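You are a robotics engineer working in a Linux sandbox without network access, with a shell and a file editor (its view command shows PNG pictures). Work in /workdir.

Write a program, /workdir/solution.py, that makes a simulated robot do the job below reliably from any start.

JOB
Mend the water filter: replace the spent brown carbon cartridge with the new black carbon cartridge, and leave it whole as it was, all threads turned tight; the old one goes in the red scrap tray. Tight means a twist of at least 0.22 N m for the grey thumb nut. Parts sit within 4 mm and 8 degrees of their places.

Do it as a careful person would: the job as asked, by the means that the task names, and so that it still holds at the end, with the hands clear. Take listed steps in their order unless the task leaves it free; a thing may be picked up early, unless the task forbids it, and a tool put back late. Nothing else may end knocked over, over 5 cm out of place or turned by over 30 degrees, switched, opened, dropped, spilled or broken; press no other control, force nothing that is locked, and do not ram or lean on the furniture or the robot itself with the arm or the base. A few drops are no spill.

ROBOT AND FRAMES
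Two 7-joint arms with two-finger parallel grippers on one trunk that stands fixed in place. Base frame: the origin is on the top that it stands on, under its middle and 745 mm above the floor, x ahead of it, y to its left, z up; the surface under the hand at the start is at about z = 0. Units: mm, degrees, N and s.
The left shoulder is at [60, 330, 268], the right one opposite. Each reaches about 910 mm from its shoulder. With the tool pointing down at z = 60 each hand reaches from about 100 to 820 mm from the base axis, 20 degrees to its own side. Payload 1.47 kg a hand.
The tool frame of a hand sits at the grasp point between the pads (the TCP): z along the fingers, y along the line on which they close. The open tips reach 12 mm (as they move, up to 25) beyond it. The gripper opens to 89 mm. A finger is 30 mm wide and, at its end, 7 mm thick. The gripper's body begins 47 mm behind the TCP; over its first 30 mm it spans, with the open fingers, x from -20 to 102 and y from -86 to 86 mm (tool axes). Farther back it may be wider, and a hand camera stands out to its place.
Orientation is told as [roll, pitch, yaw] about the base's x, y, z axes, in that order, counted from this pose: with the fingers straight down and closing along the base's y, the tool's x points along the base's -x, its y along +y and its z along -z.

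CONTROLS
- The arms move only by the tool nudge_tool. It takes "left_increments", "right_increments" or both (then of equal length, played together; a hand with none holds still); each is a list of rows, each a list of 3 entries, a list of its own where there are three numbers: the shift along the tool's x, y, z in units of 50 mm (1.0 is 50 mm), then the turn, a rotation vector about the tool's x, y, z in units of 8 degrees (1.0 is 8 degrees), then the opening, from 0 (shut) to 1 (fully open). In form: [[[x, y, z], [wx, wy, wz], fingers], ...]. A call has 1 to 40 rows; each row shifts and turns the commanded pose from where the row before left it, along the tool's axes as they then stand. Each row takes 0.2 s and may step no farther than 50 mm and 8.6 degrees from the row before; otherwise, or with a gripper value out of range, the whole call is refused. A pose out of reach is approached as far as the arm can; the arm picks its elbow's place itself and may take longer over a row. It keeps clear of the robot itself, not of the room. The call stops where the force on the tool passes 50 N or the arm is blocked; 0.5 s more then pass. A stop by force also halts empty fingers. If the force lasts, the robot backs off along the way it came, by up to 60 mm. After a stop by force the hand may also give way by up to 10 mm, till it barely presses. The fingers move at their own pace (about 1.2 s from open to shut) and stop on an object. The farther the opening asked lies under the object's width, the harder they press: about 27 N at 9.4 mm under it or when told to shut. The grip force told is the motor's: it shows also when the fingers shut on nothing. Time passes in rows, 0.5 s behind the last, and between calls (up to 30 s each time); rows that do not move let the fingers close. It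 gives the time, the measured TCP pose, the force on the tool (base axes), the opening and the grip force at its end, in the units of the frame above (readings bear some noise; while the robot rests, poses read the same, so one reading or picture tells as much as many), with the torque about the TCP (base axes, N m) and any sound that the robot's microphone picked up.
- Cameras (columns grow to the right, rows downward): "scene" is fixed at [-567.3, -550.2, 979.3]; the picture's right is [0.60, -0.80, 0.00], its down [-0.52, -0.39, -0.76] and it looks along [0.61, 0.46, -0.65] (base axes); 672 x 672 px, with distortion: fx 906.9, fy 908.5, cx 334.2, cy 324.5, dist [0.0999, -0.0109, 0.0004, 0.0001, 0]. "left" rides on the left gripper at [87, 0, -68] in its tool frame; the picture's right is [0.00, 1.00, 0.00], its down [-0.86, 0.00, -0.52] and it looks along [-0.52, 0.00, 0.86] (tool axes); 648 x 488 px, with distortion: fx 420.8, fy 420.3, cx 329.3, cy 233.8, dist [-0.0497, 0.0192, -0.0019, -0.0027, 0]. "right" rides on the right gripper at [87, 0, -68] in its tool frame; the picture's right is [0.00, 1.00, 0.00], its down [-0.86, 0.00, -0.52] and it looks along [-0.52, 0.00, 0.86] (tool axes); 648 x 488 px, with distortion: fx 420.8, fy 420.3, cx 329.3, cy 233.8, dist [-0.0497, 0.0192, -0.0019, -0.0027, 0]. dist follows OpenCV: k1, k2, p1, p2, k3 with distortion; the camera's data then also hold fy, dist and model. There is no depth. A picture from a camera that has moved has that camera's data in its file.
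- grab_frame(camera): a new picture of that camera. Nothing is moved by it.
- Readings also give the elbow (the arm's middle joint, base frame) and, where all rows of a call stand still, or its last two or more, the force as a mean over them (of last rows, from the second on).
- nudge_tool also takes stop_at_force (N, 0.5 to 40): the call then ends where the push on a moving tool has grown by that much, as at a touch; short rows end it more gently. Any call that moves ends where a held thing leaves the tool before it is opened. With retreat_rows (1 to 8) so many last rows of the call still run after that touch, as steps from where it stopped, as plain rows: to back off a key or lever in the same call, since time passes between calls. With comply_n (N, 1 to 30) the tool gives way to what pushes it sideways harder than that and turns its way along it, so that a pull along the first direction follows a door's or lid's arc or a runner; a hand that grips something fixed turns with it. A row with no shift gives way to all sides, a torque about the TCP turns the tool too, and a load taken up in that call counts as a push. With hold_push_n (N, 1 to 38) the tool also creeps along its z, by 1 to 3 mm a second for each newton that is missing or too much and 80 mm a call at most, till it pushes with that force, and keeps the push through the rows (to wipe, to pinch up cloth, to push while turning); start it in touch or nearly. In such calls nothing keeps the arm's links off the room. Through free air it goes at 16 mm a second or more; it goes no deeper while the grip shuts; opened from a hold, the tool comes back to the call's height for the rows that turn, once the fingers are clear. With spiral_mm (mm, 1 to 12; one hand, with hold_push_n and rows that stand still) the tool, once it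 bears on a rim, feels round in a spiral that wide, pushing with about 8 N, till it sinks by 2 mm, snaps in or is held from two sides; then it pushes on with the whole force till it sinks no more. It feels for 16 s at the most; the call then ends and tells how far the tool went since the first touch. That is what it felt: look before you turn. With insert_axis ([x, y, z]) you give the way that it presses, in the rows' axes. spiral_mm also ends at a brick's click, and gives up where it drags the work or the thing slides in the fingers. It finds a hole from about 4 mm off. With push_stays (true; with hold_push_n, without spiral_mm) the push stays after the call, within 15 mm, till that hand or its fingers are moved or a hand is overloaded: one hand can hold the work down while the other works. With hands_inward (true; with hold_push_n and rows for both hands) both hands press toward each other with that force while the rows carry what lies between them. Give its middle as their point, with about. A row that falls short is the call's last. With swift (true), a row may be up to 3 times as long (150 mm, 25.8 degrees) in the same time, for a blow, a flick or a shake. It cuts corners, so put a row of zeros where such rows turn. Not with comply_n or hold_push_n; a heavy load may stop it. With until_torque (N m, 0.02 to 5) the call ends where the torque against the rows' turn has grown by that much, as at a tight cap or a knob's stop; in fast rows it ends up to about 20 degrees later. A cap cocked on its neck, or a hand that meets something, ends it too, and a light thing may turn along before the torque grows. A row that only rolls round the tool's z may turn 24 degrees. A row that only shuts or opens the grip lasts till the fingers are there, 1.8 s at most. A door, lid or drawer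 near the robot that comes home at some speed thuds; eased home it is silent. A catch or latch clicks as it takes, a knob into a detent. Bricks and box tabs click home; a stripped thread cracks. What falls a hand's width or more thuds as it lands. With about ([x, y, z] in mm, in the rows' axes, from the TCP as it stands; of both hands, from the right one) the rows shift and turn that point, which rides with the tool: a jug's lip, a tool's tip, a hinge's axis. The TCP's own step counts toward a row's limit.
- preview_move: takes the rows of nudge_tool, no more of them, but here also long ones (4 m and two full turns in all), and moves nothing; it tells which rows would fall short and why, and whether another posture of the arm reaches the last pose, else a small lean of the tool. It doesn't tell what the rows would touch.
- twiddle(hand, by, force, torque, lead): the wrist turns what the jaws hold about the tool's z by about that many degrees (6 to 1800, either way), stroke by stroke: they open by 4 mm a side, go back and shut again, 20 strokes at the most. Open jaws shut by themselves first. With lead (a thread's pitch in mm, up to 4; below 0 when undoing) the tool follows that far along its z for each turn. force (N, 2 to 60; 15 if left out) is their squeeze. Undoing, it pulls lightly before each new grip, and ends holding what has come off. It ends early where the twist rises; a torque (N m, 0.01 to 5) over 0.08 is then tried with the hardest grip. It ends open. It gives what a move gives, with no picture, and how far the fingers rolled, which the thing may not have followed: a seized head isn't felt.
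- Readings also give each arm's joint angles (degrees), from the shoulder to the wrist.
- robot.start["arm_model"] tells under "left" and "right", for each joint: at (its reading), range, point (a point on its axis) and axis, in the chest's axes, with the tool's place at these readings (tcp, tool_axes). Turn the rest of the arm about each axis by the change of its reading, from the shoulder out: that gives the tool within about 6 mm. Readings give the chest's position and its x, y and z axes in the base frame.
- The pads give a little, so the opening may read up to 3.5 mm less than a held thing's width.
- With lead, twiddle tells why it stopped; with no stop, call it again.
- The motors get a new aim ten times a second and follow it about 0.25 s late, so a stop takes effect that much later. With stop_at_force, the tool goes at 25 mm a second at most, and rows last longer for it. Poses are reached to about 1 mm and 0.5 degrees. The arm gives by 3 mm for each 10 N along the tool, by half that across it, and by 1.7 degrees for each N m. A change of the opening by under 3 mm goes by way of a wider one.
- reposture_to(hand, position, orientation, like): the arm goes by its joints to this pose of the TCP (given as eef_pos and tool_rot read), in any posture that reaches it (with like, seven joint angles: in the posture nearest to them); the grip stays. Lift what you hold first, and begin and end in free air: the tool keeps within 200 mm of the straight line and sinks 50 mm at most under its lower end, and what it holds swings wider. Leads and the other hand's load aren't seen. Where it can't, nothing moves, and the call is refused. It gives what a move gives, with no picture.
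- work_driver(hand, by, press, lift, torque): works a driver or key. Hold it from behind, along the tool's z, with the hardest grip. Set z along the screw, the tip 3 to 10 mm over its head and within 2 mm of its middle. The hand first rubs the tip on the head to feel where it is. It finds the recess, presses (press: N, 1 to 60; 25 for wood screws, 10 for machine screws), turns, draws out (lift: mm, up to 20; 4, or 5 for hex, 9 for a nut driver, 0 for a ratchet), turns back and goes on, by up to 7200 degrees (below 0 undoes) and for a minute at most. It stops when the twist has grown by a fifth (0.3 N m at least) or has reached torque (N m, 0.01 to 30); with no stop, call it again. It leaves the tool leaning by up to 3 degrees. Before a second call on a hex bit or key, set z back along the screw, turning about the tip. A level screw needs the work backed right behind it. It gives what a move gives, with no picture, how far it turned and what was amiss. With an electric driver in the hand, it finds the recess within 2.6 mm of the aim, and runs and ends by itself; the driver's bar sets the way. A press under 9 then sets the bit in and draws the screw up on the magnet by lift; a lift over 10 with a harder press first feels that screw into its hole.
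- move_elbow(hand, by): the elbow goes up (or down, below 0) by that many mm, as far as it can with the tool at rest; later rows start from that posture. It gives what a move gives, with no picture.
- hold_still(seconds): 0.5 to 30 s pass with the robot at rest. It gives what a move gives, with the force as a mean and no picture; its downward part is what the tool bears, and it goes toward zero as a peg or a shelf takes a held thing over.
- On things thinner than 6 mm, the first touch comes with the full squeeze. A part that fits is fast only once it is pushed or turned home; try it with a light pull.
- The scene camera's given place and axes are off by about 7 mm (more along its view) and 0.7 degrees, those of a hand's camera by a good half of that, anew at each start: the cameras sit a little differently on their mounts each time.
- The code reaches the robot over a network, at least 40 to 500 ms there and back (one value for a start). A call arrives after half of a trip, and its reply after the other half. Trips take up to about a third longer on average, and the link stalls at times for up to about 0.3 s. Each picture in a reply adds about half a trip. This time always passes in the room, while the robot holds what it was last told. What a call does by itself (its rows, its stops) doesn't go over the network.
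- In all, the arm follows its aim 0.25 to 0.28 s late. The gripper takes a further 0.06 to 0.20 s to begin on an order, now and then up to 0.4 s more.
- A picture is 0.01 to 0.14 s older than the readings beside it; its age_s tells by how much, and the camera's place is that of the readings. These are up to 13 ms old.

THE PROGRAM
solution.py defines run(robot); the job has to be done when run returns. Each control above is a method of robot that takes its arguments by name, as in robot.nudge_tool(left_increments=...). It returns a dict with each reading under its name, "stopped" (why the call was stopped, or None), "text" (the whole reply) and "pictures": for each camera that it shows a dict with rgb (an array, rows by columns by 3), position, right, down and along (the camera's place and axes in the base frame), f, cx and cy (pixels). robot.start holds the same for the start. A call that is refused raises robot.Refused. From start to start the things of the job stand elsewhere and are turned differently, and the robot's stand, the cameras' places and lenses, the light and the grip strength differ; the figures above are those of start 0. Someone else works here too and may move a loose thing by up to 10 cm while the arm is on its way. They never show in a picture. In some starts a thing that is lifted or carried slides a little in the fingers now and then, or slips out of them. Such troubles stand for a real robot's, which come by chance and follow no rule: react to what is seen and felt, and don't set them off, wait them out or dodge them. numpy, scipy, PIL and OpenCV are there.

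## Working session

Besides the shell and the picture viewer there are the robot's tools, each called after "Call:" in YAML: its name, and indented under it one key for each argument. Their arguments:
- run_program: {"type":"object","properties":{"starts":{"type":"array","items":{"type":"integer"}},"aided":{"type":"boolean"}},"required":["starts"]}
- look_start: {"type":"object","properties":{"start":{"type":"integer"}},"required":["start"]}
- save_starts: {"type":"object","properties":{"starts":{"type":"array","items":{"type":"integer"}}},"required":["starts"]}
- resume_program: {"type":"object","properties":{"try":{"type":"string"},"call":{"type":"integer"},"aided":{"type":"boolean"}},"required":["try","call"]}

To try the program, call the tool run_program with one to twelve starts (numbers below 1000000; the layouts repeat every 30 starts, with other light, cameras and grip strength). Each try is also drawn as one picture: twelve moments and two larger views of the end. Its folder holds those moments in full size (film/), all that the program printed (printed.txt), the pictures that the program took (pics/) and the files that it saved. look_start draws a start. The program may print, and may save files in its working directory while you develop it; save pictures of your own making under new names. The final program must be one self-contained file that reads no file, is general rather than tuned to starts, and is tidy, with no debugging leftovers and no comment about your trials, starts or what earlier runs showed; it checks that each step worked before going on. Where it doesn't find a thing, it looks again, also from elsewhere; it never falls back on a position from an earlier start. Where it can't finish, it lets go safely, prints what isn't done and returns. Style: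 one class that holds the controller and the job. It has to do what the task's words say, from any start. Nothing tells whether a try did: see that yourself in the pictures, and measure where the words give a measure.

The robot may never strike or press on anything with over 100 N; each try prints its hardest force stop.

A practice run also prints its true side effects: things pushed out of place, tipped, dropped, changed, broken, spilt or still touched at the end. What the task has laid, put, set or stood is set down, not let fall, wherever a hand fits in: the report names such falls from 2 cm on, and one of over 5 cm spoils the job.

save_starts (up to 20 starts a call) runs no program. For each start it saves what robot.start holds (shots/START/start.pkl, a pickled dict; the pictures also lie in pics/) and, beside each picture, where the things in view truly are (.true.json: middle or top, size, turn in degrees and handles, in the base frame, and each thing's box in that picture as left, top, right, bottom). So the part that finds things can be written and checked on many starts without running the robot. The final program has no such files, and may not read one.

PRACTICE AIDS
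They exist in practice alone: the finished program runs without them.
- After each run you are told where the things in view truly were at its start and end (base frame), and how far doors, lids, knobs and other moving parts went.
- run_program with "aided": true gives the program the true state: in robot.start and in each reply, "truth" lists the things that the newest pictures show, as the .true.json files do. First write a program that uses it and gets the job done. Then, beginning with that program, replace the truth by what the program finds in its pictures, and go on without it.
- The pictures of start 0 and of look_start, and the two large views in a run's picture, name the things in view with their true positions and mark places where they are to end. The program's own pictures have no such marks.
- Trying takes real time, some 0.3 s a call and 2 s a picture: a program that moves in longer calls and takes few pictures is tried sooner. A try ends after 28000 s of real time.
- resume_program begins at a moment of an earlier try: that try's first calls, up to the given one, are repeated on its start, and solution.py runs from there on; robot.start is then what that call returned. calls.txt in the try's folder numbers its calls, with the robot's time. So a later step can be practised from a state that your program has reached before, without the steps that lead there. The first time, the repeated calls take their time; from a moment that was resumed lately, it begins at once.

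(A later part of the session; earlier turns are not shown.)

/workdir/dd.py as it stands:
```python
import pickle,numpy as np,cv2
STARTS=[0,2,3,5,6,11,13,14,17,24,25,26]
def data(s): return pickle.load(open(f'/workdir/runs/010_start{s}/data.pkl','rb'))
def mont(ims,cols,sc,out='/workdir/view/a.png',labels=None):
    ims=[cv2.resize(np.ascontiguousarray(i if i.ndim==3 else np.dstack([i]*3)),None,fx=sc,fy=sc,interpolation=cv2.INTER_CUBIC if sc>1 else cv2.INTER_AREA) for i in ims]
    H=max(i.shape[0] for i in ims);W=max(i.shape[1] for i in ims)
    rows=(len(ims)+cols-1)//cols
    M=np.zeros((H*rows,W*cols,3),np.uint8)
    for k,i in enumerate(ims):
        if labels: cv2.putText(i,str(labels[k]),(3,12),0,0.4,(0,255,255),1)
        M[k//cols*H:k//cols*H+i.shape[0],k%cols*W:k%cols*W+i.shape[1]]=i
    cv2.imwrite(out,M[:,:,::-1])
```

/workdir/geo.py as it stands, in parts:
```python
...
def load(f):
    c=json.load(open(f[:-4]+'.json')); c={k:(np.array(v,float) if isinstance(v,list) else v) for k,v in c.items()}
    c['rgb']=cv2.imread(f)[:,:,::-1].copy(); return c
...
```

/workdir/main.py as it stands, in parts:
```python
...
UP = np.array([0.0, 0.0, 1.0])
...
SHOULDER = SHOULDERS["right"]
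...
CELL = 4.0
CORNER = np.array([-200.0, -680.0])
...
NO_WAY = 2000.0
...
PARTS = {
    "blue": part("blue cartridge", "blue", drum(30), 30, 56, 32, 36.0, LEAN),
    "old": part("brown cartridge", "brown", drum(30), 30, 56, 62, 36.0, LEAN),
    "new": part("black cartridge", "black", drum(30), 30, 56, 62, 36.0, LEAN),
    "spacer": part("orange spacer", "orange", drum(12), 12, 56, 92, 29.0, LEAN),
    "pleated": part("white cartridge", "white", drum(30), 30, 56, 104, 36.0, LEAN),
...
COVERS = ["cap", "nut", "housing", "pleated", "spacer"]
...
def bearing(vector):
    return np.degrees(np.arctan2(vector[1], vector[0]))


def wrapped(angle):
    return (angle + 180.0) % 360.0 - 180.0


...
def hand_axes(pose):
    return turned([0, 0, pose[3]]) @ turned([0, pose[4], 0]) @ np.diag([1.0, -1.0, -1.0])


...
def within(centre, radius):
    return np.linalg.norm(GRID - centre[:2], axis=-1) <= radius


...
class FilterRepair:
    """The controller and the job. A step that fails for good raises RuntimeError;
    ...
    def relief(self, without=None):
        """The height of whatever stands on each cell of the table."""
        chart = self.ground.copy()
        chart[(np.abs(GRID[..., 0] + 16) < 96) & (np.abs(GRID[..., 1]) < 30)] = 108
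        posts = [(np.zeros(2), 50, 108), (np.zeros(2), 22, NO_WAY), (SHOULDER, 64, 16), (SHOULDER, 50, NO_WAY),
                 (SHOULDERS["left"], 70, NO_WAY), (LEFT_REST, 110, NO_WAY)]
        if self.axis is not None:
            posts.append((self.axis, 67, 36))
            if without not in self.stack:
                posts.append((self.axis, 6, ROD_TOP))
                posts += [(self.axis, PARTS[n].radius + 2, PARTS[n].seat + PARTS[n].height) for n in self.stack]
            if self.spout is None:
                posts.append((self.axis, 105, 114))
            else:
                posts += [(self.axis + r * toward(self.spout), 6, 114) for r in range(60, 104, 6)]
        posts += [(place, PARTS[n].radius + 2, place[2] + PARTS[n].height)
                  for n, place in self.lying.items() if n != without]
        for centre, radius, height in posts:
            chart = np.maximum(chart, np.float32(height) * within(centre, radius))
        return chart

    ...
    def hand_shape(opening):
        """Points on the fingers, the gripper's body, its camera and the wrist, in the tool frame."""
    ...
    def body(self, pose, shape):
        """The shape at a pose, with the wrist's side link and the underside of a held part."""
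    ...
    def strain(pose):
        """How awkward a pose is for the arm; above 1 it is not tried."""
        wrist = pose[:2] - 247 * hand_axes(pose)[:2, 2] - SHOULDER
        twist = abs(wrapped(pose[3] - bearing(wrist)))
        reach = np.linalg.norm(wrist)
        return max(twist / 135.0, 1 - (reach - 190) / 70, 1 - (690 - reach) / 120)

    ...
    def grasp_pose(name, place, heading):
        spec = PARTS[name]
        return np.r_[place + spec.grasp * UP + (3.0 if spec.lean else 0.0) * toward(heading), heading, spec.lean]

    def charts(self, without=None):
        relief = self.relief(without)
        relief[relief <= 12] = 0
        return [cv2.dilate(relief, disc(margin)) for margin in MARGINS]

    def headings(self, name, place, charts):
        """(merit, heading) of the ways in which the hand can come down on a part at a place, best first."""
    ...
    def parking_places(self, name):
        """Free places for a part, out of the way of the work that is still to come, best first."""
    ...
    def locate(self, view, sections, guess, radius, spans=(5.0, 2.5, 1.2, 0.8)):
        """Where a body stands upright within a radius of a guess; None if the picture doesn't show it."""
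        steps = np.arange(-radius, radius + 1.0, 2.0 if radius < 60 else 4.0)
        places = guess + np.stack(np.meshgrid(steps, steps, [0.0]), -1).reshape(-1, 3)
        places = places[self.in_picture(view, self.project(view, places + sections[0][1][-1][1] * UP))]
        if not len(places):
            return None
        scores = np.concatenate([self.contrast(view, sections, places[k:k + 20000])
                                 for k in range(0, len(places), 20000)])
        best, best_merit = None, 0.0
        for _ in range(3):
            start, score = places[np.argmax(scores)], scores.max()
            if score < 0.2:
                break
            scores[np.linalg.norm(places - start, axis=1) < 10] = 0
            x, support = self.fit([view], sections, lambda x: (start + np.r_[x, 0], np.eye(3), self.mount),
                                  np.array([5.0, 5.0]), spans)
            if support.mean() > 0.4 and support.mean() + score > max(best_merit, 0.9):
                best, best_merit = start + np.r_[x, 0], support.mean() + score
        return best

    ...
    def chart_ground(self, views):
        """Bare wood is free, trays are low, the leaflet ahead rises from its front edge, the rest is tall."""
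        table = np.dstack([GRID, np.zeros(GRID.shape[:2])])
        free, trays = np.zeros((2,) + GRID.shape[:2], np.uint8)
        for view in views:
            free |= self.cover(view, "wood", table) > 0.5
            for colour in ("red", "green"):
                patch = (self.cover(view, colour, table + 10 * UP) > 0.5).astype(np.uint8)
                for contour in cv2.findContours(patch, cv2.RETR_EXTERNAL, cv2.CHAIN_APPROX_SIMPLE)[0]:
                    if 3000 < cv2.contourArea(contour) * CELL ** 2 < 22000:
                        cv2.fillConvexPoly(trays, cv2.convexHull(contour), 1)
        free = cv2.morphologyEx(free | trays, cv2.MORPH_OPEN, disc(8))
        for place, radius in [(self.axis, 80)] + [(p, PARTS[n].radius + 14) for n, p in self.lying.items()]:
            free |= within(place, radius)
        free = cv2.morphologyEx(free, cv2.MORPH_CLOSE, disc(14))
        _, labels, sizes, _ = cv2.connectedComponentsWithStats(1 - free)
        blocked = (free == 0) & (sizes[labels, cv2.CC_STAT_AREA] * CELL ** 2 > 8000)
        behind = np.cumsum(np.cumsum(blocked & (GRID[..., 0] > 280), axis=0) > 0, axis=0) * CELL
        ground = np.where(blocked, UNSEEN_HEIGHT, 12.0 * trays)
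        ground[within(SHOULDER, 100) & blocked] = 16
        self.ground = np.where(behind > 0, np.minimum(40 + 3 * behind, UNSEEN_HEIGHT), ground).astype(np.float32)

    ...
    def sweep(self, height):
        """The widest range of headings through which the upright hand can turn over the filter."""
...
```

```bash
        self.tray = trays[-1] if trays else self.search(self.find_tray, middle, 330.0, "red tray")
        places = [self.find_part(view, "new", middle, 330) for view in views]
        places = [place for place in places if place is not None]
        self.lying["new"] = places[0] if places else middle
        if not places:
            self.sight_part("new")
        self.chart_ground(views)

    def calibrate(self):
        """Find the filter's axis and how the camera sits on the hand, from views all around the filter."""
        for _ in range(3):
            low, high = self.sweep(250.0)
            poses = [np.r_[self.axis[:2], z, low + share * (high - low), lean] for share, z, lean in
                     ((0.9, 320, -8), (0.95, 245, 0), (0.65, 245, 0), (0.5, 225, 22), (0.35, 245, 0), (0.05, 245, 0))]
            views = [self.photo() for pose in poses if self.travel(pose)]
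            if len(views) >= 3:
                x, support = self.fit(views, self.filter_sections(),
                                      lambda x: (self.axis + np.r_[x[6:], 0], np.eye(3), x[:6]),
                                      np.array([4, 4, 5, 0.5, 0.5, 0.5, 10, 10]), (14, 9, 5, 2.5, 1.2, 0.8, 0.8))
                if support[:, 1].min() > 0.45:
                    self.mount, self.axis = x[:6], self.axis + np.r_[x[6:], 0]
                    return views
            self.sight_filter()
        raise RuntimeError("the views of the filter do not agree")

    def sweep(self, height):
        """The widest range of headings through which the upright hand can turn over the filter."""
        chart = cv2.dilate(self.relief("blue"), disc(14))
        shape = self.hand_shape(60)
        headings = bearing(self.axis[:2] - SHOULDER) + np.arange(-135.0, 136.0, 5.0)
        runs = [[]]
        for heading in headings:
            points = self.body(np.r_[self.axis[:2], height, heading, 0], shape)
            if np.all(points[:, 2] > lookup(chart, points) + 5):
                runs[-1].append(heading)
            else:
                runs.append([])
        run = max(runs, key=len)
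        if len(run) < 8:
            raise RuntimeError("there is no room to turn the hand over the filter")
        return run[0], run[-1]

    def measure_hold(self, view):
        """See how the held part sits in the fingers now."""
        point, axes = self.measured()
        foot, grip_axes = self.held.foot, self.held.axes

        def shifted(x):
            pitch = turned([0, x[3], 0])
            return pitch @ foot + x[:3], pitch @ grip_axes

        def model(x):
            new_foot, new_axes = shifted(x)
            return point + axes @ new_foot, axes @ new_axes, self.mount

        x, support = self.fit([view], [self.section(self.held.name)], model, np.array([1.0, 0.5, 1.0, 1.0]))
        if support.mean() > 0.4:
            self.held.foot, self.held.axes = shifted(x)

    # ---------------------------------------------------------------- handling

    def carrying_pose(self, place):
        """The pose in which the held part stands upright with its underside at a place."""
        upright = self.held.axes[:, 2]
        pose = np.r_[place, self.pose[3], np.degrees(np.arctan2(-upright[0], -upright[2]))]
        pose[:3] -= hand_axes(pose) @ self.held.foot
        return pose

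    def foot(self):
        point, axes = self.measured()
        return point + axes @ self.held.foot

    def feel_down(self, depth, force=4.0):
        """Lower the hand until it touches something; tells whether it did."""
        return not self.move(self.pose - depth * RISE, pace=5.0, stop_at_force=force)

    def reach_for(self, name):
        """Put the open fingers around a part, wherever it is; returns its place."""
        spec = PARTS[name]
        on_filter = name in self.stack
        for _ in range(5):
            if on_filter:
                self.sight_filter()
            guess = self.axis + spec.seat * UP if on_filter else self.lying[name]
            self.opening = spec.width + 18 if spec.lean else 70.0
            if not self.hover(name, guess, 45.0 if spec.lean else 60.0, without=name):
                raise RuntimeError(f"the hand cannot get at the {spec.label}")
            place = self.find_part(self.photo(), name, guess, 20)
            if place is None:
                if not on_filter:
                    self.sight_part(name)
                continue
            if not on_filter:
                self.lying[name] = place
            if np.linalg.norm(place - guess) > 8:
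                continue
            self.opening = spec.width + 18
            grasp = self.grasp_pose(name, place, self.pose[3])
            self.move(grasp + (spec.height + 4 if spec.lean else 22) * RISE, pace=15.0)
            self.trim()
            if not self.feel_down(self.pose[2] - grasp[2]) or self.pose[2] < grasp[2] + 2:
                self.trim()
                return place
            self.move(grasp + 50 * RISE, pace=15.0)
        raise RuntimeError(f"the fingers do not get around the {spec.label}")

    def squeeze(self, name):
        self.fingers(PARTS[name].width - 13)
        return -4.5 < self.width() - PARTS[name].width < 2

    def take_hold(self, name, place):
        """Note that the part at a place is now in the shut fingers, which have drawn it to their middle."""
        point, axes = self.measured()
        heading = turned([0, 0, self.pose[3]])
        self.held = SimpleNamespace(name=name, foot=axes.T @ (place - point) * (1, 0, 1), axes=axes.T @ heading)
        self.lying.pop(name, None)
        if name in self.stack:
            self.stack.remove(name)

    def pick(self, name):
        spec = PARTS[name]
        on_filter = name in self.stack
        for _ in range(3):
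            place = self.reach_for(name)
            if self.squeeze(name):
                break
            self.fingers(spec.width + 18)
            self.move(self.pose + 45 * RISE, pace=15.0)
        else:
            raise RuntimeError(f"the {spec.label} cannot be gripped")
        if name == "nut" and on_filter:
            place = self.unscrew()
        self.take_hold(name, place)
        lift = ROD_TOP + 14 - place[2] if on_filter else 25.0
        if not self.move(self.pose + lift * RISE, pace=10.0):
            raise RuntimeError(f"the {spec.label} does not come free")

    def let_go(self):
        spec, self.held = PARTS[self.held.name], None
        self.fingers(spec.width + 18)
        self.move(self.pose + 30 * RISE, pace=12.0)

    def set_down(self, place, colour):
        """Stand the held part on a place that has to show a colour; tells whether that was done."""
        name = self.held.name
        spec = PARTS[name]
        if not self.hover(name, place, 40.0):
            return False
        view = self.photo()
        self.measure_hold(view)
        patch = place + (spec.radius + 6) * toward(self.pose[3] + np.arange(-80.0, 81.0, 10.0))
        if self.cover(view, colour, np.stack([patch, (patch + place) / 2])).mean() < 0.6:
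            return False
        self.move(self.carrying_pose(place + 15 * UP), pace=12.0)
        if self.feel_down(25.0) and abs(self.foot()[2] - place[2]) < 7:
            self.lying[name] = np.r_[self.foot()[:2], place[2]]
            self.let_go()
            return True
        self.move(self.pose + 40 * RISE, pace=12.0)
        return False

    def park(self):
        label = PARTS[self.held.name].label
        if not any(self.set_down(place, "wood") for place in self.parking_places(self.held.name)):
            raise RuntimeError(f"there is no free place for the {label}")

    def scrap(self):
        for _ in range(3):
            if self.set_down(self.tray, "red"):
                return
            self.tray = self.search(self.find_tray, self.tray, 200.0, "red tray")
        raise RuntimeError("the old cartridge cannot be set into the red tray")

    def aim_at_rod(self):
        """Bring the held part just over the rod's tip, in line with it."""
        name = self.held.name
        for _ in range(3):
            seat = self.axis + PARTS[name].seat * UP
            if not self.hover(name, seat, ROD_TOP + 18 - seat[2], without="blue"):
                raise RuntimeError(f"the {PARTS[name].label} cannot be brought over the filter")
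            view = self.photo()
            self.measure_hold(view)
            if self.filter_in_place(view):
                self.move(self.carrying_pose(self.axis + (ROD_TOP + 6) * UP), pace=10.0)
                self.trim()
                return
            self.sight_filter()
        raise RuntimeError("the rod is not where the filter is seen")

    def filter_in_place(self, view):
        sections = [self.bare_rod()] if PARTS[self.held.name].lean else [BASE]
        x, support = self.fit([view], sections, lambda x: (self.axis + np.r_[x, 0], np.eye(3), self.mount),
                              np.array([1.0, 1.0]), (2.0, 1.2, 0.8))
        return support.mean() > 0.25 and np.linalg.norm(x) < 2.5

    def thread_on(self, goal):
        """Lower the held part along the rod until its underside is about at a height."""
        for _ in range(4):
            self.aim_at_rod()
            if self.feel_down(self.foot()[2] - ROD_TOP + 5, 3.0):
                down = (hand_axes(self.pose).T @ -UP).tolist()
                self.play(self.still(5), hold_push_n=6.0, spiral_mm=5.0, insert_axis=down)
                self.pose[:3] = self.measured()[0]
                self.check_hold()
            for force in (4.0, 6.0, 8.0):
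                if self.foot()[2] > ROD_TOP - 3:
                    break
                if self.feel_down(self.foot()[2] - goal + 5, force) and self.foot()[2] < goal + 3:
                    return
                self.move(self.pose + np.r_[self.force()[:2] / 7.0, 1.0, 0, 0])
            self.move(self.pose + (ROD_TOP + 18 - self.foot()[2]) * RISE, pace=10.0)
        raise RuntimeError(f"the {PARTS[self.held.name].label} does not go onto the rod")

    def install(self):
        name = self.held.name
        spec = PARTS[name]
        if name == "nut":
            self.thread_on(spec.seat + PITCH * THREAD_TURN / 360 + 2)
            self.held = None
            self.stack.append(name)
            self.screw_tight()
            self.fingers(spec.width + 18)
            self.move(self.pose + 30 * RISE, pace=12.0)
        elif name == "cap":
            self.push_on_cap()
            self.stack.append(name)
            self.let_go()
        else:
            self.thread_on(spec.seat)
            self.stack.append(name)
            self.let_go()

    def push_on_cap(self):
        seat = PARTS["cap"].seat
        for _ in range(4):
            self.aim_at_rod()
            self.feel_down(self.foot()[2] - seat + 4, 3.0)
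            self.play(self.still(5), hold_push_n=14.0, spiral_mm=4.0)
            self.pose[:3] = self.measured()[0]
            self.check_hold()
            if self.foot()[2] < seat + 2.5:
                return
            self.move(self.pose + 20 * RISE, pace=10.0)
        raise RuntimeError("the end cap does not go onto the rod")

    def stroke(self, heading, turn=24.0, **options):
        """Turn the gripped nut to a heading, following its thread; returns how far it went."""
        start = self.pose.copy()
        goal = start + (heading - start[3]) * np.array([0, 0, PITCH / 360, 1, 0])
        self.move(goal, turn=turn, **options)
        return abs(self.pose[3] - start[3])

    def regrip_nut(self, heading):
        self.fingers(PARTS["nut"].width + 11)
        self.move(np.r_[self.pose[:3], heading, 0.0], turn=24.0)
        if not self.squeeze("nut"):
            raise RuntimeError("the fingers have lost the thumb nut")

    def nut_holds(self):
        """Whether the thread resists a light pull."""
        self.play(self.still(3))
        before = self.force()[2]
        self.move(self.pose + 2.5 * RISE, self.pose + 2.5 * RISE, self.pose + 2.5 * RISE)
        pull = before - self.force()[2]
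        self.move(self.pose - 2.5 * RISE)
        return pull > 1.8

    def stroke_range(self):
        low, high = self.sweep(self.pose[2])
        ends = []
        for end in (low, high):
            for heading in np.linspace(end, self.pose[3], 12):
                if self.reachable([np.r_[self.pose[:3], heading, 0.0]]):
                    break
            ends.append(heading)
        if ends[1] - ends[0] < 30:
            raise RuntimeError("the wrist cannot turn the thumb nut")
        return ends

    def unscrew(self):
        """Undo the gripped nut until it is free of the thread; returns the place of its underside."""
        low, high = self.stroke_range()
        start = self.pose[2]
        total = self.stroke(high)
        while total < THREAD_TURN or self.nut_holds():
            if total > 2 * THREAD_TURN:
                raise RuntimeError("the thumb nut does not come off")
            self.regrip_nut(low)
            total += max(self.stroke(high), 20.0)
        return np.r_[self.pose[:2], PARTS["nut"].seat + self.pose[2] - start]

    def twist(self):
        self.play(self.still(4))
        return abs(self.reading["right_ft_torque"][2])

    def screw_tight(self):
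        """Run the gripped nut down its thread, then tighten it while pressing the loose filter to the table."""
        low, high = self.stroke_range()
        total = 0.0
        while True:
            brisk = THREAD_TURN - 150 - total
            if brisk > 20:
                total += self.stroke(max(low, self.pose[3] - brisk), until_torque=0.15)
            else:
                total += self.stroke(low, turn=6.0, until_torque=0.1)
            if self.reading["stopped"] and total > THREAD_TURN - 400:
                break
            if total > 1.5 * THREAD_TURN:
                raise RuntimeError("the thumb nut does not draw tight")
            if self.pose[3] < low + 5:
                self.regrip_nut(high)
        if self.pose[3] < low + 50:
            self.regrip_nut(min(high, low + 120))
        self.feel_down(10.0, 15.0)
        for _ in range(16):
            if self.twist() >= TIGHT:
                break
            self.move(self.pose - (0, 0, 0, 3.0, 0))
        else:
            raise RuntimeError("the thumb nut is not tight")
        self.move(self.pose + 3 * RISE)

    # ---------------------------------------------------------------- the job

    def transfer(self, name, deliver):
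        for _ in range(4):
            try:
                self.pick(name)
                deliver()
                return
            except LookupError as slip:
                print(slip)
                self.fingers(PARTS[name].width + 18)
                self.sight_part(name)
        raise RuntimeError(f"the {PARTS[name].label} keeps slipping")

    def steps(self):
        steps = [(f"take off the {PARTS[name].label}", name, self.park) for name in COVERS]
        steps.append(("put the brown cartridge in the red tray", "old", self.scrap))
        return steps + [(f"fit the {PARTS[name].label}", name, self.install) for name in ["new"] + COVERS[::-1]]

    def work(self):
        steps = self.steps()
        try:
            self.make_room()
            self.survey()
            while steps:
                _, name, deliver = steps[0]
                if deliver == self.install:
                    self.sight_filter()
                self.transfer(name, deliver)
                steps.pop(0)
            self.sight_filter()
            print("The filter is mended.")
        except (RuntimeError, self.robot.Refused) as trouble:
            print(f"Stopped: {trouble}. Not done: {'; '.join(step[0] for step in steps)}.")


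def run(robot):
    FilterRepair(robot).work()
E
cat > dev.py <<'E'


# ================= development wrapper =================
import pickle, time, os, traceback
DEV = {}
class Proxy:
    def __init__(s, robot, log):
        s.r = robot; s.log = log; s.start = robot.start; s.Refused = robot.Refused; s.n = DEV.get('call', 0); s.truth = {}; s.t0 = time.time(); s.pic = None
    def __getattr__(s, name):
        f = getattr(s.r, name)
        def call(**kw):
            s.n += 1
            short = {k: (len(v) if k.endswith('increments') else v) for k, v in kw.items() if k not in ('camera', 'like', 'orientation', 'insert_axis')}
            try: l = f(**kw)
            except s.Refused as e:
                s.log('%d %s %s REFUSED %s' % (s.n, name, short, e)); raise
            if name == 'grab_frame':
                s.pic = s.n; s.truth = {t['name']: t for t in l.get('truth') or []}
                s.log('%d photo' % s.n); return l
            if name == 'preview_move':
                if 'every row' not in l['text']: s.log('%d preview %s' % (s.n, l['text'][:260].replace('\n', ' ')))
                return l
            skip = ('left_', 'right_', 'chest', 'clock', 'right joints', 'left joints', 'head', 'stops so far')
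            ex = ' | '.join(t[:220] for t in l['text'].split('\n') if t and not t.startswith(skip))
            s.log('%d t=%.0f/%.0f %s %s p%s r%s F%s T%s w%s q%s %s' % (s.n, l['clock'], time.time() - s.t0, name[:5], ' '.join('%s=%s' % (k[:7], v) for k, v in short.items()), l['right_eef_pos'], [round(v) for v in l['right_tool_rot']], l['right_ft_force'], l['right_ft_torque'][2], l['right_gripper_width'], [round(v) for v in l['right_joint angles']], ex))
            return l
        return call
TRUE = dict(blue='blue mineral cartridge', old='spent brown carbon cartridge', new='new black carbon cartridge', spacer='orange spacer disc', pleated='white pleated cartridge', housing='clear filter housing', nut='grey thumb nut', cap='yellow end cap')
STATE = ('pose', 'opening', 'mount', 'ground', 'axis', 'spout', 'tray', 'stack', 'lying', 'held')
class Dev(FilterRepair):
    def __init__(s, robot):
        s.file = open('log.txt', 'w'); s.events = []; s.done = 0
        super().__init__(Proxy(robot, s.log))
    def log(s, *a):
        print(*a, file=s.file); s.file.flush()
    def true(s, name):
        t = s.robot.truth.get(TRUE[name])
        return None if t is None else np.array(t['centre']) - PARTS[name].height / 2 * UP
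    def true_axis(s):
        t = s.robot.truth.get('water filter base')
        return None if t is None else np.r_[(np.array(t['centre']) - 11.5 * toward(t['yaw'] + 90))[:2], 0]
    def record(s, kind, **kw):
        s.events.append(dict(kind=kind, pic=s.robot.pic, truth=s.robot.truth, reading={k: v for k, v in s.reading.items() if k.startswith('right')}, state=pickle.loads(pickle.dumps({k: getattr(s, k) for k in STATE if k != 'ground'})), **kw))
        pickle.dump(s.events, open('events.pkl', 'wb'))
    def find_part(s, view, name, guess, radius):
        s.record('part', name=name, guess=guess, radius=radius)
        p = super().find_part(view, name, guess, radius); t = s.true(name)
        s.log('  PART', name, None if p is None else p.round(1), 'true', t, 'guess', guess.round(1))
        if DEV.get('help') and t is not None and radius < 100 and np.linalg.norm(t - guess) < radius and (p is None or np.linalg.norm(p - t) > 2.5):
            s.log('  HELPED'); p = t
        return p
    def find_filter(s, view, radius=130):
        s.record('filter')
        p = super().find_filter(view, radius); t = s.true('blue')
        s.log('  FILTER', s.stack[-1], None if p is None else p.round(1), 'blue', t, 'base', (s.robot.truth.get('water filter base') or {}).get('centre'), (s.robot.truth.get('water filter base') or {}).get('yaw'))
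        if DEV.get('help') and t is not None and (p is None or np.linalg.norm((p - t)[:2]) > 4):
            s.log('  HELPED'); p = t * (1, 1, 0)
        return p
    def measure_hold(s, view):
        s.record('hold'); n = s.held.name; a = s.foot(); keep = s.held.foot, s.held.axes
        super().measure_hold(view); t = s.true(n)
        s.log('  HOLD', n, 'prior', a.round(1), 'fit', s.foot().round(1), 'true', t, 'tilt', (s.robot.truth.get(TRUE[n]) or {}).get('tilt'), 'lean', s.carrying_pose(a)[4].round(1))
        if DEV.get('help') and t is not None and np.linalg.norm(s.foot() - t) > 2 > np.linalg.norm(a - t):
            s.log('  HELPED'); s.held.foot, s.held.axes = keep
    def filter_in_place(s, view):
        s.record('inplace'); ok = super().filter_in_place(view); s.log('  INPLACE', ok)
        return ok or bool(DEV.get('help'))
    def fit(s, views, sections, model, spread, *a):
        x, sup = super().fit(views, sections, model, spread, *a)
        if len(x) != 2 or sections[-1][0] == 'any' or len(a) and a[0][0] == 2: s.log('   fit', x.round(2), sup.round(2).tolist())
        return x, sup
    def survey(s):
        if 'state' in DEV: return
        super().survey(); s.log('  SURVEY axis', s.axis.round(1), 'spout', s.spout, 'tray', s.tray.round(), 'new', s.lying['new'].round(1))
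    def make_room(s):
        if 'state' in DEV:
            st = pickle.load(open(DEV['state'], 'rb')); s.done = st.pop('done'); st.pop('call'); s.__dict__.update(st); return
        super().make_room()
    def steps(s):
        st = super().steps()
        return st[pickle.load(open(DEV['state'], 'rb'))['done']:] if 'state' in DEV else st
    def transfer(s, name, deliver):
        s.log('=== STEP', s.done, name, deliver.__name__, 'call', s.robot.n)
        pickle.dump(dict({k: getattr(s, k) for k in STATE}, done=s.done, call=s.robot.n), open('state%d.pkl' % s.done, 'wb'))
        super().transfer(name, deliver); s.done += 1
        if s.done == DEV.get('until'): raise RuntimeError('dev stop')
def run(robot):
    d = Dev(robot)
    try: d.work()
    except Exception:
        d.log(traceback.format_exc()); print(traceback.format_exc()[-600:])
E
cat > build.sh <<'E'
#!/bin/bash
# usage: build.sh "help=1" [extra.py]
cd /workdir; cat main.py dev.py $2 > solution.py; echo "DEV.update($1)" >> solution.py; python3 -m py_compile solution.py
E
chmod +x build.sh; ./build.sh "help=1"
cat > t3.py <<'E'
import time,sys
from main import *
from dd import *
import pickle
ims=[]
for s in STARTS:
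    d=data(s); T={t['name']:t for e in d for t in e['truth']}
    j=FilterRepair(SimpleNamespace(start=d[0]['read'])); t0=time.process_time()
    vs=[j.developed(e['pic']) for e in d]; middle=np.array([180.,-60,0])
    lid=[j.section('housing',32)]
    a=[j.locate(v,lid,middle,300) for v in vs[:3]]
    j.axis=[x for x in a if x is not None][-1]; t1=time.process_time()
    x,sup=j.fit(vs[3:],j.filter_sections(),lambda x:(j.axis+np.r_[x[6:],0],np.eye(3),x[:6]),np.array([4,4,5,.5,.5,.5,10,10]),(14,9,5,2.5,1.2,.8,.8))
    F=np.array(T['yellow end cap']['centre'][:2])
    j.mount=x[:6]; j.axis=j.axis+np.r_[x[6:],0]; t2=time.process_time()
    j.spout=j.find_spout(vs[:8]); j.chart_ground(vs[:3])
    tr=[j.find_tray(v) for v in vs[:3]]; pl=[j.find_part(v,'new',middle,330) for v in vs[:3]]; t3=time.process_time()
    e=lambda l,t:[None if p is None else (p[:2]-t[:2]).round(1).tolist() for p in l]
    print(s,'coarse',e(a,F),'cal',(j.axis[:2]-F).round(1),sup[:,1].min().round(2),'sp',j.spout-T['water filter base']['yaw']-55,'tray',e(tr,np.array(T['red scrap tray']['centre'])),'new',e(pl,np.array(T['new black carbon cartridge']['centre'])),'t %.1f %.1f %.1f'%(t1-t0,t2-t1,t3-t2))
    j.tray=[t for t in tr if t is not None][-1]; j.lying['new']=[p for p in pl if p is not None][0]; j.chart_ground(vs[:3])
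    pickle.dump({k:getattr(j,k) for k in ('mount','ground','axis','spout','tray','lying')},open(f'view/st{s}.pkl','wb'))
E
python3 t3.py
```

```text
0 coarse [None, [0.8, -2.5], [1.0, -1.4]] cal [ 0.1 -0.2] 0.6 sp -1.0 tray [None, [-1.0, 2.0], [-1.0, 2.0]] new [[-0.1, 0.4], [-1.2, 0.8], [-0.8, -0.3]] t 0.3 0.4 0.5
2 coarse [None, [2.7, -0.6], [3.7, 1.8]] cal [-0.4  0.3] 0.71 sp 0.0 tray [None, [-1.0, -2.0], [-1.0, 0.0]] new [[-0.5, 0.4], [-0.3, -0.6], [-123.3, 168.8]] t 0.3 0.4 0.5
3 coarse [None, [-1.9, -5.2], [0.4, -3.0]] cal [ 0.3 -0.2] 0.68 sp -1.0 tray [None, None, [-1.0, 0.0]] new [[0.3, -0.1], [0.7, -0.5], [0.5, -0.0]] t 0.2 0.4 0.4
5 coarse [None, [-0.4, -0.3], [-0.6, -1.7]] cal [-0.3 -0.2] 0.61 sp 0.0 tray [None, None, [-1.4, -0.3]] new [[-0.4, 0.7], [-0.2, -0.1], [-0.7, -0.4]] t 0.2 0.3 0.5
6 coarse [[5.0, 3.7], [1.1, 6.1], [-2.4, 5.8]] cal [ 0.1 -0. ] 0.68 sp 0.0 tray [None, [0.9, -2.5], [0.4, -0.4]] new [[-0.5, 0.2], [-0.9, -1.2], [19.5, 112.0]] t 0.2 0.3 0.5
11 coarse [[1.4, -2.3], [0.0, -3.0], [0.6, 1.4]] cal [-0.5  0.4] 0.67 sp 0.0 tray [None, [0.0, 0.0], [-0.2, 0.6]] new [[-0.3, 1.0], [-0.7, 0.2], [-1.2, 0.3]] t 0.2 0.3 0.5
13 coarse [None, None, [-0.8, -0.3]] cal [-0.1  0.4] 0.68 sp 1.0 tray [None, None, [0.2, -0.1]] new [[0.4, -0.3], [0.0, 0.1], [0.3, 0.7]] t 0.2 0.3 0.4
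14 coarse [None, [4.3, -4.8], [4.5, 0.3]] cal [0.4 0.5] 0.65 sp -1.0 tray [None, [2.0, -3.0], [0.0, -1.0]] new [[0.3, 0.8], [-0.2, -0.1], [-0.4, -0.4]] t 0.2 0.4 0.4
17 coarse [None, [4.5, 1.4], [2.6, 7.2]] cal [-0.  -0.4] 0.69 sp 2.0 tray [None, None, [0.0, -2.0]] new [[0.6, -0.0], [0.2, -0.6], [0.1, -0.4]] t 0.2 0.3 0.4
24 coarse [[3.3, -3.4], [1.7, -2.2], [2.1, 3.0]] cal [-0.   0.1] 0.69 sp 1.0 tray [None, [0.0, -4.0], [0.4, -0.8]] new [[0.7, 1.7], [0.7, 0.6], [-0.3, 0.6]] t 0.2 0.3 0.4
25 coarse [None, [1.5, -5.7], [2.4, -6.3]] cal [ 0.3 -0.9] 0.68 sp 1.0 tray [None, [0.3, -1.1], [0.0, -0.3]] new [[0.8, -1.1], [-0.1, -0.4], [0.3, 0.3]] t 0.2 0.3 0.4
26 coarse [None, [-5.2, -9.2], [0.8, -3.6]] cal [0.6 0.1] 0.6 sp -1.0 tray [None, None, [1.0, 0.0]] new [[0.0, 1.2], [-0.5, 0.5], [-0.8, 0.6]] t 0.2 0.4 0.4
```

```bash
cd /workdir; cat > t4.py <<'E'
import time,sys
from main import *
from dd import *
import pickle
ims=[]
for s in STARTS:
    d=data(s)
    j=FilterRepair(SimpleNamespace(start=d[0]['read'])); j.__dict__.update(pickle.load(open(f'view/st{s}.pkl','rb'))); t0=time.process_time()
    out=[]; marks=[]
    def note(name,place,without):
        h=j.headings(name,place,j.charts(without)); out.append('%s:%s/%d'%(name,'%d(%d)'%(h[0][1],h[0][0]) if h else None,len(h)))
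        if h: marks.append((name,j.grasp_pose(name,place,h[0][1])))
    sw=j.sweep(183.5)
    for n in COVERS:
        note(n,j.axis+PARTS[n].seat*UP,n); j.stack.remove(n)
        j.held=SimpleNamespace(name=n,foot=np.zeros(3),axes=np.eye(3))
        P=j.parking_places(n); j.held=None
        note(n,P[0],None); j.lying[n]=P[0]
    note('old',j.axis+62*UP,'old'); note('old',j.tray,None); note('new',j.lying['new'],'new')
    print(s,np.round(sw),' '.join(out),'%.1f'%(time.process_time()-t0))
    R=j.relief(); im=cv2.applyColorMap(np.uint8(np.clip(R,0,270)**.5*15),cv2.COLORMAP_BONE)[:,:,::-1]; im=np.ascontiguousarray(cv2.resize(im,None,fx=2,fy=2,interpolation=0))
    for n,pose in marks:
        if PARTS[n].lean:
            for p in j.body(pose,j.hand_shape(74)):
                if p[2]<pose[2]+60: c=((p[:2]-CORNER)/CELL*2).astype(int); im[c[0],c[1]]=dict(old=(255,0,0),new=(0,255,0),spacer=(255,160,0),pleated=(0,200,255))[n]
    ims.append(im[40:340,80:560][::-1,::-1])
mont(ims,3,1,labels=STARTS)
E
python3 t4.py
```

```text
0 [-60. 160.] cap:75(32)/27 cap:64(32)/26 nut:75(32)/27 nut:56(31)/22 housing:75(32)/27 housing:55(32)/27 pleated:-14(28)/20 pleated:0(32)/12 spacer:-14(18)/14 spacer:-32(23)/6 old:-14(18)/5 old:189(22)/10 new:28(21)/9 2.8
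2 [-71. 199.] cap:63(32)/27 cap:71(32)/23 nut:63(32)/27 nut:58(32)/26 housing:63(32)/27 housing:45(31)/21 pleated:23(31)/22 pleated:53(31)/9 spacer:23(21)/18 spacer:6(31)/13 old:13(21)/10 old:188(22)/8 new:0(32)/15 2.6
3 [-62. 208.] cap:72(32)/27 cap:154(27)/18 nut:72(32)/27 nut:21(32)/21 housing:72(32)/27 housing:47(32)/27 pleated:92(31)/21 pleated:2(31)/10 spacer:132(30)/13 spacer:62(22)/8 old:92(21)/11 old:-69(17)/5 new:-29(27)/3 2.5
5 [-62. 208.] cap:73(32)/27 cap:67(32)/27 nut:73(32)/27 nut:45(32)/27 housing:73(32)/27 housing:52(32)/27 pleated:73(32)/22 pleated:-22(29)/9 spacer:73(32)/15 spacer:-20(31)/10 old:73(32)/11 old:199(19)/5 new:9(32)/18 2.7
6 [-83. 187.] cap:51(32)/27 cap:50(32)/21 nut:51(32)/27 nut:83(31)/26 housing:51(32)/27 housing:82(32)/27 pleated:91(31)/27 pleated:65(21)/2 spacer:111(30)/24 spacer:-11(32)/8 old:111(30)/17 old:16(28)/22 new:-2(31)/10 2.7
11 [-64. 206.] cap:151(25)/27 cap:61(32)/26 nut:151(25)/27 nut:35(30)/14 housing:151(25)/27 housing:53(32)/27 pleated:11(30)/19 pleated:54(31)/11 spacer:11(20)/15 spacer:-19(31)/14 old:11(20)/7 old:107(26)/18 new:-11(31)/13 2.8
13 [-60. 210.] cap:74(32)/27 cap:17(31)/22 nut:74(32)/27 nut:48(20)/10 housing:74(32)/27 housing:55(32)/27 pleated:74(32)/22 pleated:21(32)/13 spacer:84(21)/11 spacer:11(32)/14 old:84(21)/9 old:-54(9)/3 new:64(21)/6 2.6
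14 [-66. 204.] cap:68(32)/27 cap:104(31)/22 nut:68(32)/27 nut:-26(27)/22 housing:68(32)/27 housing:15(32)/21 pleated:68(32)/23 pleated:58(30)/6 spacer:68(32)/17 spacer:-23(20)/5 old:68(32)/15 old:188(22)/6 new:80(21)/8 2.5
17 [-64. 206.] cap:70(32)/27 cap:75(32)/26 nut:70(32)/27 nut:19(32)/22 housing:70(32)/27 housing:12(32)/27 pleated:30(31)/24 pleated:165(16)/7 spacer:30(21)/19 spacer:38(30)/6 old:30(21)/10 old:213(7)/3 new:None/0 2.6
24 [-81. 189.] cap:93(30)/27 cap:68(32)/20 nut:93(30)/27 nut:67(32)/27 housing:93(30)/27 housing:-2(32)/22 pleated:103(31)/25 pleated:53(31)/9 spacer:113(20)/21 spacer:136(4)/2 old:113(20)/14 old:182(24)/9 new:None/0 2.7Traceback (most recent call last):
  File "/workdir/t4.py", line 13, in <module>
    sw=j.sweep(183.5)
  File "/workdir/main.py", line 726, in sweep
    raise RuntimeError("there is no room to turn the hand over the filter")
RuntimeError: there is no room to turn the hand over the filter
```

View /workdir/view/a.png

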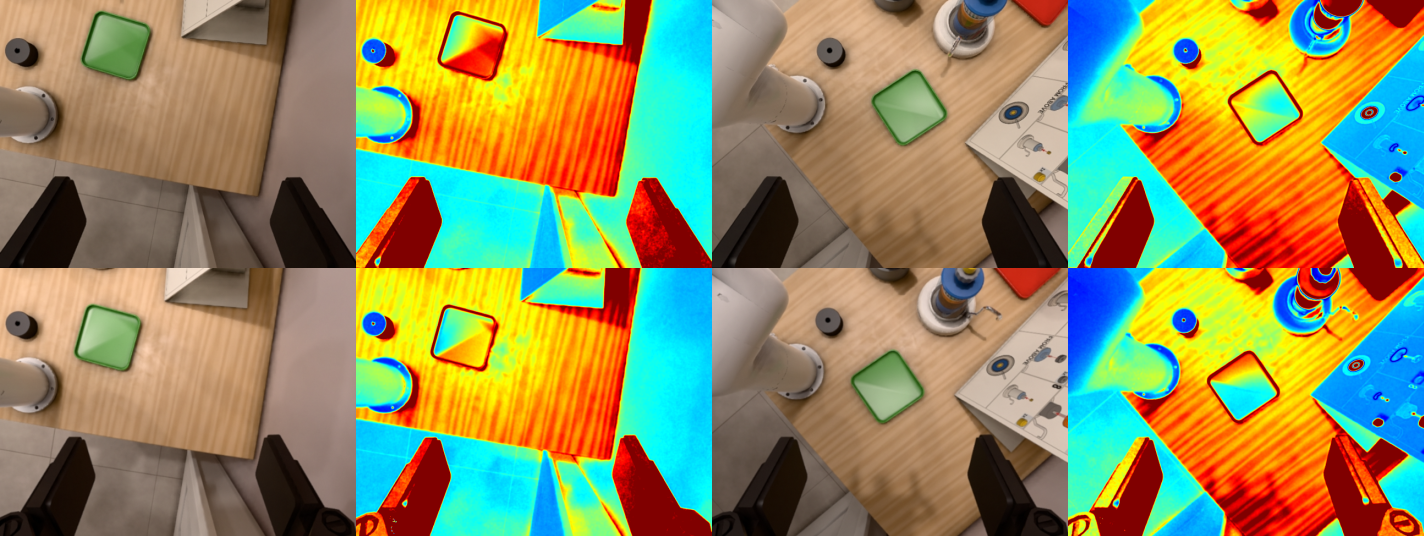

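```bash
cd /workdir; python3 - <<'E'
s=open('main.py').read()
s=s.replace("(SHOULDER, 50, NO_WAY),","(SHOULDER, 50, 330),")
s=s.replace('''        wrist = pose[:2] - 247 * hand_axes(pose)[:2, 2] - SHOULDER
        twist = abs(wrapped(pose[3] - bearing(wrist)))
        reach = np.linalg.norm(wrist)
        return max(twist / 135.0, 1 - (reach - 190) / 70, 1 - (690 - reach) / 120)''','''        wrist = pose[:3] - 247 * hand_axes(pose)[:, 2] - np.r_[SHOULDER, 268.0]
        twist = abs(wrapped(pose[3] - bearing(wrist)))
        out = np.linalg.norm(wrist[:2])
        reach = np.hypot(out - 76, wrist[2])
        return max(twist / 135.0, 1 - (out - 130) / 100, 1 - (reach - 114) / 70, 1 - (614 - reach) / 120)''')
s=s.replace("ground[within(SHOULDER, 100) & blocked] = 16","ground[blocked & (within(SHOULDER, 110) | within(np.array([-100.0, -100.0]), 260))] = 16")
s=s.replace('''        """Where a body stands upright within a radius of a guess; None if the picture doesn't show it."""''','''        """Where a body stands upright within a radius of a guess; None if the picture doesn't show it."""''')
open('main.py','w').write(s)
E
python3 t3.py >/dev/null; python3 t4.py | sed -E 's/(cap|nut|housing):[^ ]* //g'
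```

```text
0 [-60. 160.] pleated:-14(28)/20 pleated:0(32)/12 spacer:-14(18)/14 spacer:-32(23)/6 old:-14(18)/5 old:189(22)/10 new:28(21)/12 2.8
2 [-71. 199.] pleated:23(31)/24 pleated:53(31)/9 spacer:23(21)/19 spacer:6(31)/13 old:13(21)/11 old:188(22)/8 new:0(32)/15 2.7
3 [-62. 208.] pleated:92(31)/21 pleated:2(31)/10 spacer:132(30)/13 spacer:62(22)/9 old:92(21)/11 old:-69(17)/5 new:-29(27)/3 2.6
5 [-62. 208.] pleated:73(32)/22 pleated:-22(29)/9 spacer:73(32)/15 spacer:155(20)/5 old:73(32)/11 old:199(19)/5 new:9(32)/18 2.8
6 [-83. 187.] pleated:91(31)/29 pleated:53(31)/9 spacer:111(30)/22 spacer:4(31)/8 old:101(21)/15 old:16(28)/26 new:-2(31)/10 2.9
11 [-64. 206.] pleated:171(28)/19 pleated:48(31)/6 spacer:171(28)/10 spacer:60(32)/12 old:171(28)/4 old:107(26)/20 new:-11(31)/12 3.0
13 [-60. 210.] pleated:74(32)/22 pleated:21(32)/13 spacer:84(21)/12 spacer:11(32)/15 old:84(21)/10 old:-54(9)/3 new:64(21)/13 2.8
14 [-66. 204.] pleated:68(32)/23 pleated:58(30)/6 spacer:68(32)/17 spacer:-23(20)/5 old:68(32)/15 old:188(22)/5 new:80(21)/10 2.7
17 [-64. 206.] pleated:30(31)/24 pleated:48(31)/6 spacer:30(21)/19 spacer:-61(27)/6 old:30(21)/11 old:213(7)/3 new:125(13)/5 2.7
24 [-81. 189.] pleated:103(31)/26 pleated:53(31)/9 spacer:113(20)/22 spacer:57(7)/2 old:113(20)/14 old:182(24)/9 new:199(9)/4 2.7
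25 [-32. 238.] pleated:142(31)/15 pleated:48(31)/6 spacer:152(31)/11 spacer:-22(25)/7 old:152(31)/6 old:89(31)/14 new:54(31)/13 2.6
26 [-62. 208.] pleated:53(31)/21 pleated:50(21)/5 spacer:-16(17)/15 spacer:48(7)/2 old:-16(17)/7 old:215(-6)/2 new:134(21)/13 2.6
```

View /workdir/view/a.png

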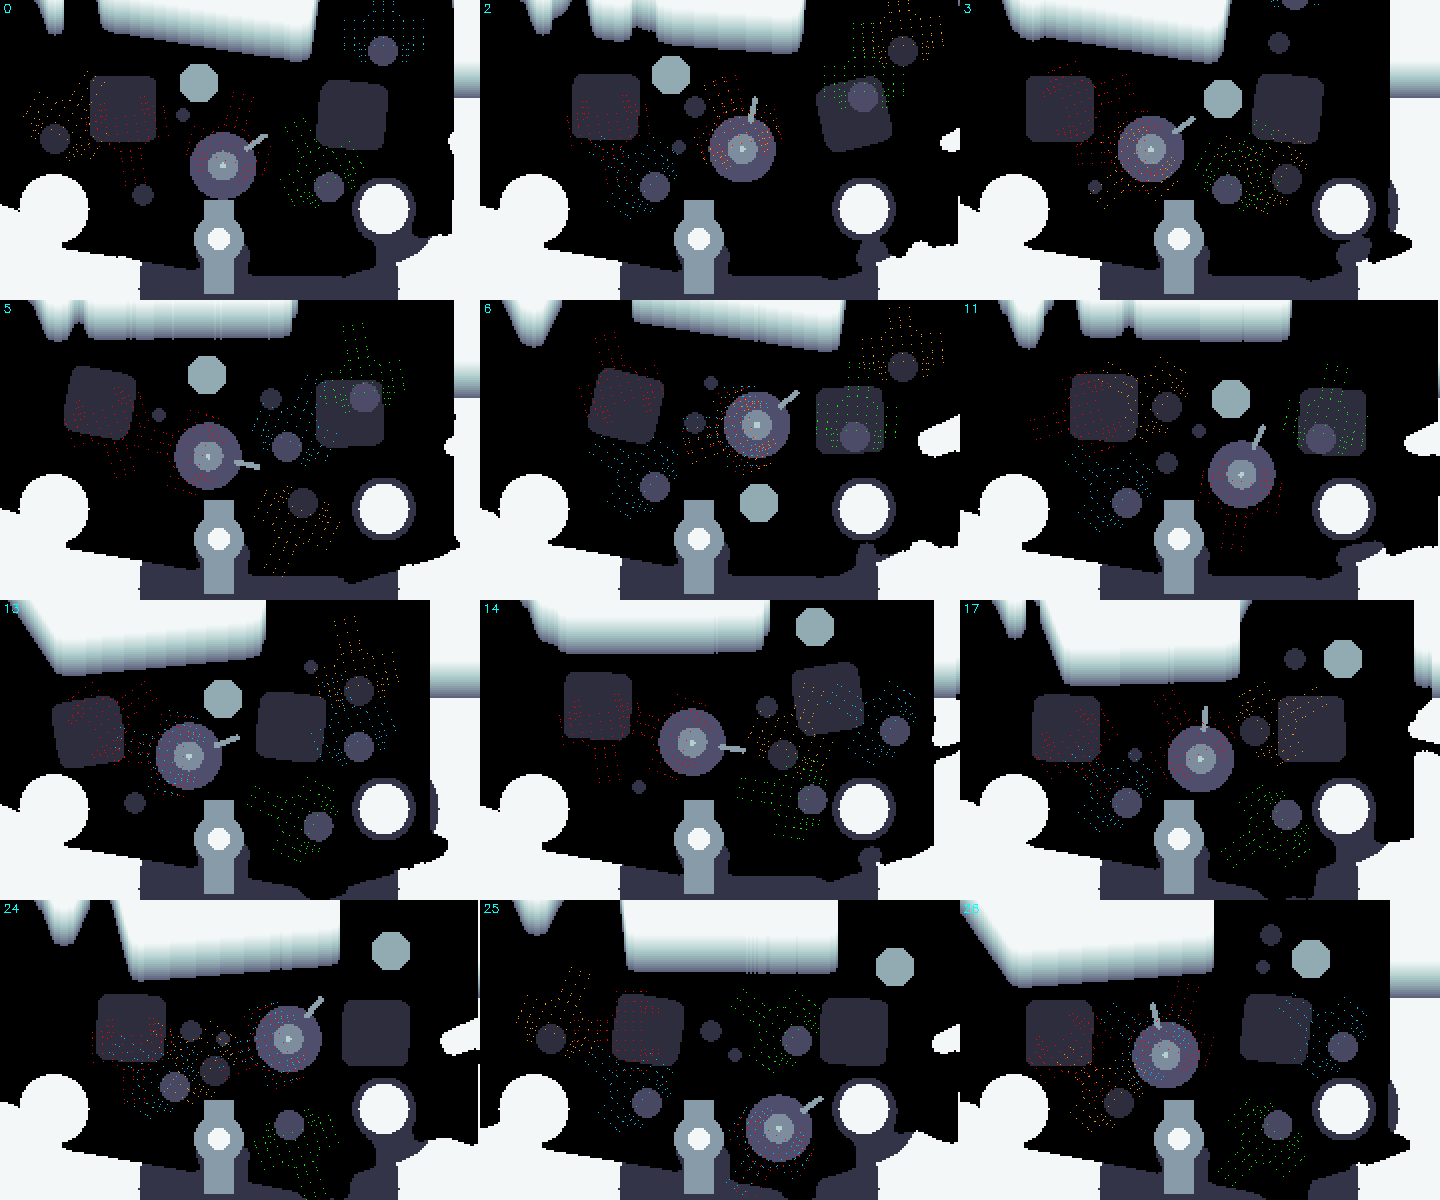

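```bash
cd /workdir; ./build.sh "help=1"
```

```text
(no output)
```

Call:
run_program:
  starts: [31,30]
  aided: true

```text
start 31: the program ran to its end; ended at 409 s after 356 calls; force stops 0; side effects: purifier bell is still touched; picture: runs/011_start31/film.png
truly, at the start (base frame, mm): water filter base middle [216.0, -37.0, 91.0], turned -78.0 degrees; blue mineral cartridge middle [205.0, -39.0, 47.0], turned -78.0 degrees; new black carbon cartridge middle [232.0, -242.0, 19.0], turned 91.0 degrees; orange spacer disc middle [205.0, -39.0, 98.0], turned -78.0 degrees; clear filter housing middle [205.0, -39.0, 94.0], turned -78.0 degrees; grey thumb nut middle [205.0, -39.0, 163.0], turned -78.0 degrees; yellow end cap middle [205.0, -39.0, 180.0], turned -78.0 degrees; spent brown carbon cartridge middle [205.0, -39.0, 77.0], turned -78.0 degrees; purifier scrap top [261.0, 190.0, 4.0], turned -90.0 degrees; water filter leaflet middle [469.0, 9.0, 133.0], turned -87.0 degrees; green tray middle [232.0, -242.0, 6.0], turned -89.0 degrees
truly, at the end (base frame, mm): water filter base middle [216.0, -37.0, 91.0], turned -78.0 degrees; blue mineral cartridge middle [205.0, -39.0, 47.0], turned -78.0 degrees; new black carbon cartridge middle [205.0, -39.0, 77.0], turned 59.0 degrees; orange spacer disc middle [206.0, -39.0, 98.0], turned -78.0 degrees; white pleated cartridge middle [205.0, -39.0, 119.0], turned -31.0 degrees; clear filter housing middle [72.0, -103.0, 87.0], turned -54.0 degrees; grey thumb nut middle [359.0, -312.0, 7.0], turned -133.0 degrees; yellow end cap middle [169.0, 89.0, 8.0], turned -55.0 degrees; spent brown carbon cartridge middle [261.0, 190.0, 19.0], turned 8.0 degrees; purifier scrap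 top [261.0, 190.0, 4.0], turned -90.0 degrees; green tray middle [232.0, -242.0, 6.0], turned -89.0 degrees; red scrap tray middle [261.0, 190.0, 6.0], turned -90.0 degrees; water filter leaflet middle [469.0, 9.0, 133.0], turned -87.0 degrees
Stopped: the housing cannot be brought over the filter. Not done: fit the housing; fit the thumb nut; fit the end cap.

start 30: the program ran to its end; ended at 466 s after 333 calls; force stops 0; side effects: purifier bell is still touched; picture: runs/011_start30/film.png
truly, at the start (base frame, mm): water filter base middle [157.0, -12.0, 91.0], turned -108.0 degrees; blue mineral cartridge middle [146.0, -8.0, 47.0], turned -108.0 degrees; new black carbon cartridge middle [103.0, -221.0, 15.0], turned -158.0 degrees; orange spacer disc middle [146.0, -8.0, 98.0], turned -108.0 degrees; white pleated cartridge middle [146.0, -8.0, 119.0], turned -108.0 degrees; clear filter housing middle [146.0, -8.0, 94.0], turned -108.0 degrees; grey thumb nut middle [146.0, -8.0, 163.0], turned -108.0 degrees; yellow end cap middle [146.0, -8.0, 180.0], turned -108.0 degrees; spent brown carbon cartridge middle [146.0, -8.0, 77.0], turned -108.0 degrees; purifier scrap top [261.0, 190.0, 4.0], turned -90.0 degrees; water filter leaflet middle [478.0, 10.0, 133.0], turned -99.0 degrees; red scrap tray middle [261.0, 190.0, 6.0], turned -90.0 degrees; green tray middle [247.0, -269.0, 6.0], turned -96.0 degrees
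truly, at the end (base frame, mm): water filter base middle [156.0, -12.0, 91.0], turned -108.0 degrees; blue mineral cartridge middle [146.0, -8.0, 47.0], turned -108.0 degrees; new black carbon cartridge middle [145.0, -8.0, 77.0], turned 89.0 degrees; orange spacer disc middle [145.0, -9.0, 98.0], turned -107.0 degrees; white pleated cartridge middle [146.0, -7.0, 119.0], turned -18.0 degrees; clear filter housing middle [265.0, -137.0, 88.0], turned -139.0 degrees; grey thumb nut middle [103.0, 121.0, 7.0], turned -107.0 degrees; yellow end cap middle [264.0, 42.0, 8.0], turned -147.0 degrees; spent brown carbon cartridge middle [261.0, 192.0, 19.0], turned -154.0 degrees; purifier scrap top [261.0, 190.0, 4.0], turned -90.0 degrees; green tray middle [247.0, -269.0, 6.0], turned -96.0 degrees; water filter leaflet middle [478.0, 10.0, 133.0], turned -99.0 degrees; red scrap tray middle [261.0, 190.0, 6.0], turned -90.0 degrees
Stopped: the housing cannot be brought over the filter. Not done: fit the housing; fit the thumb nut; fit the end cap.
```

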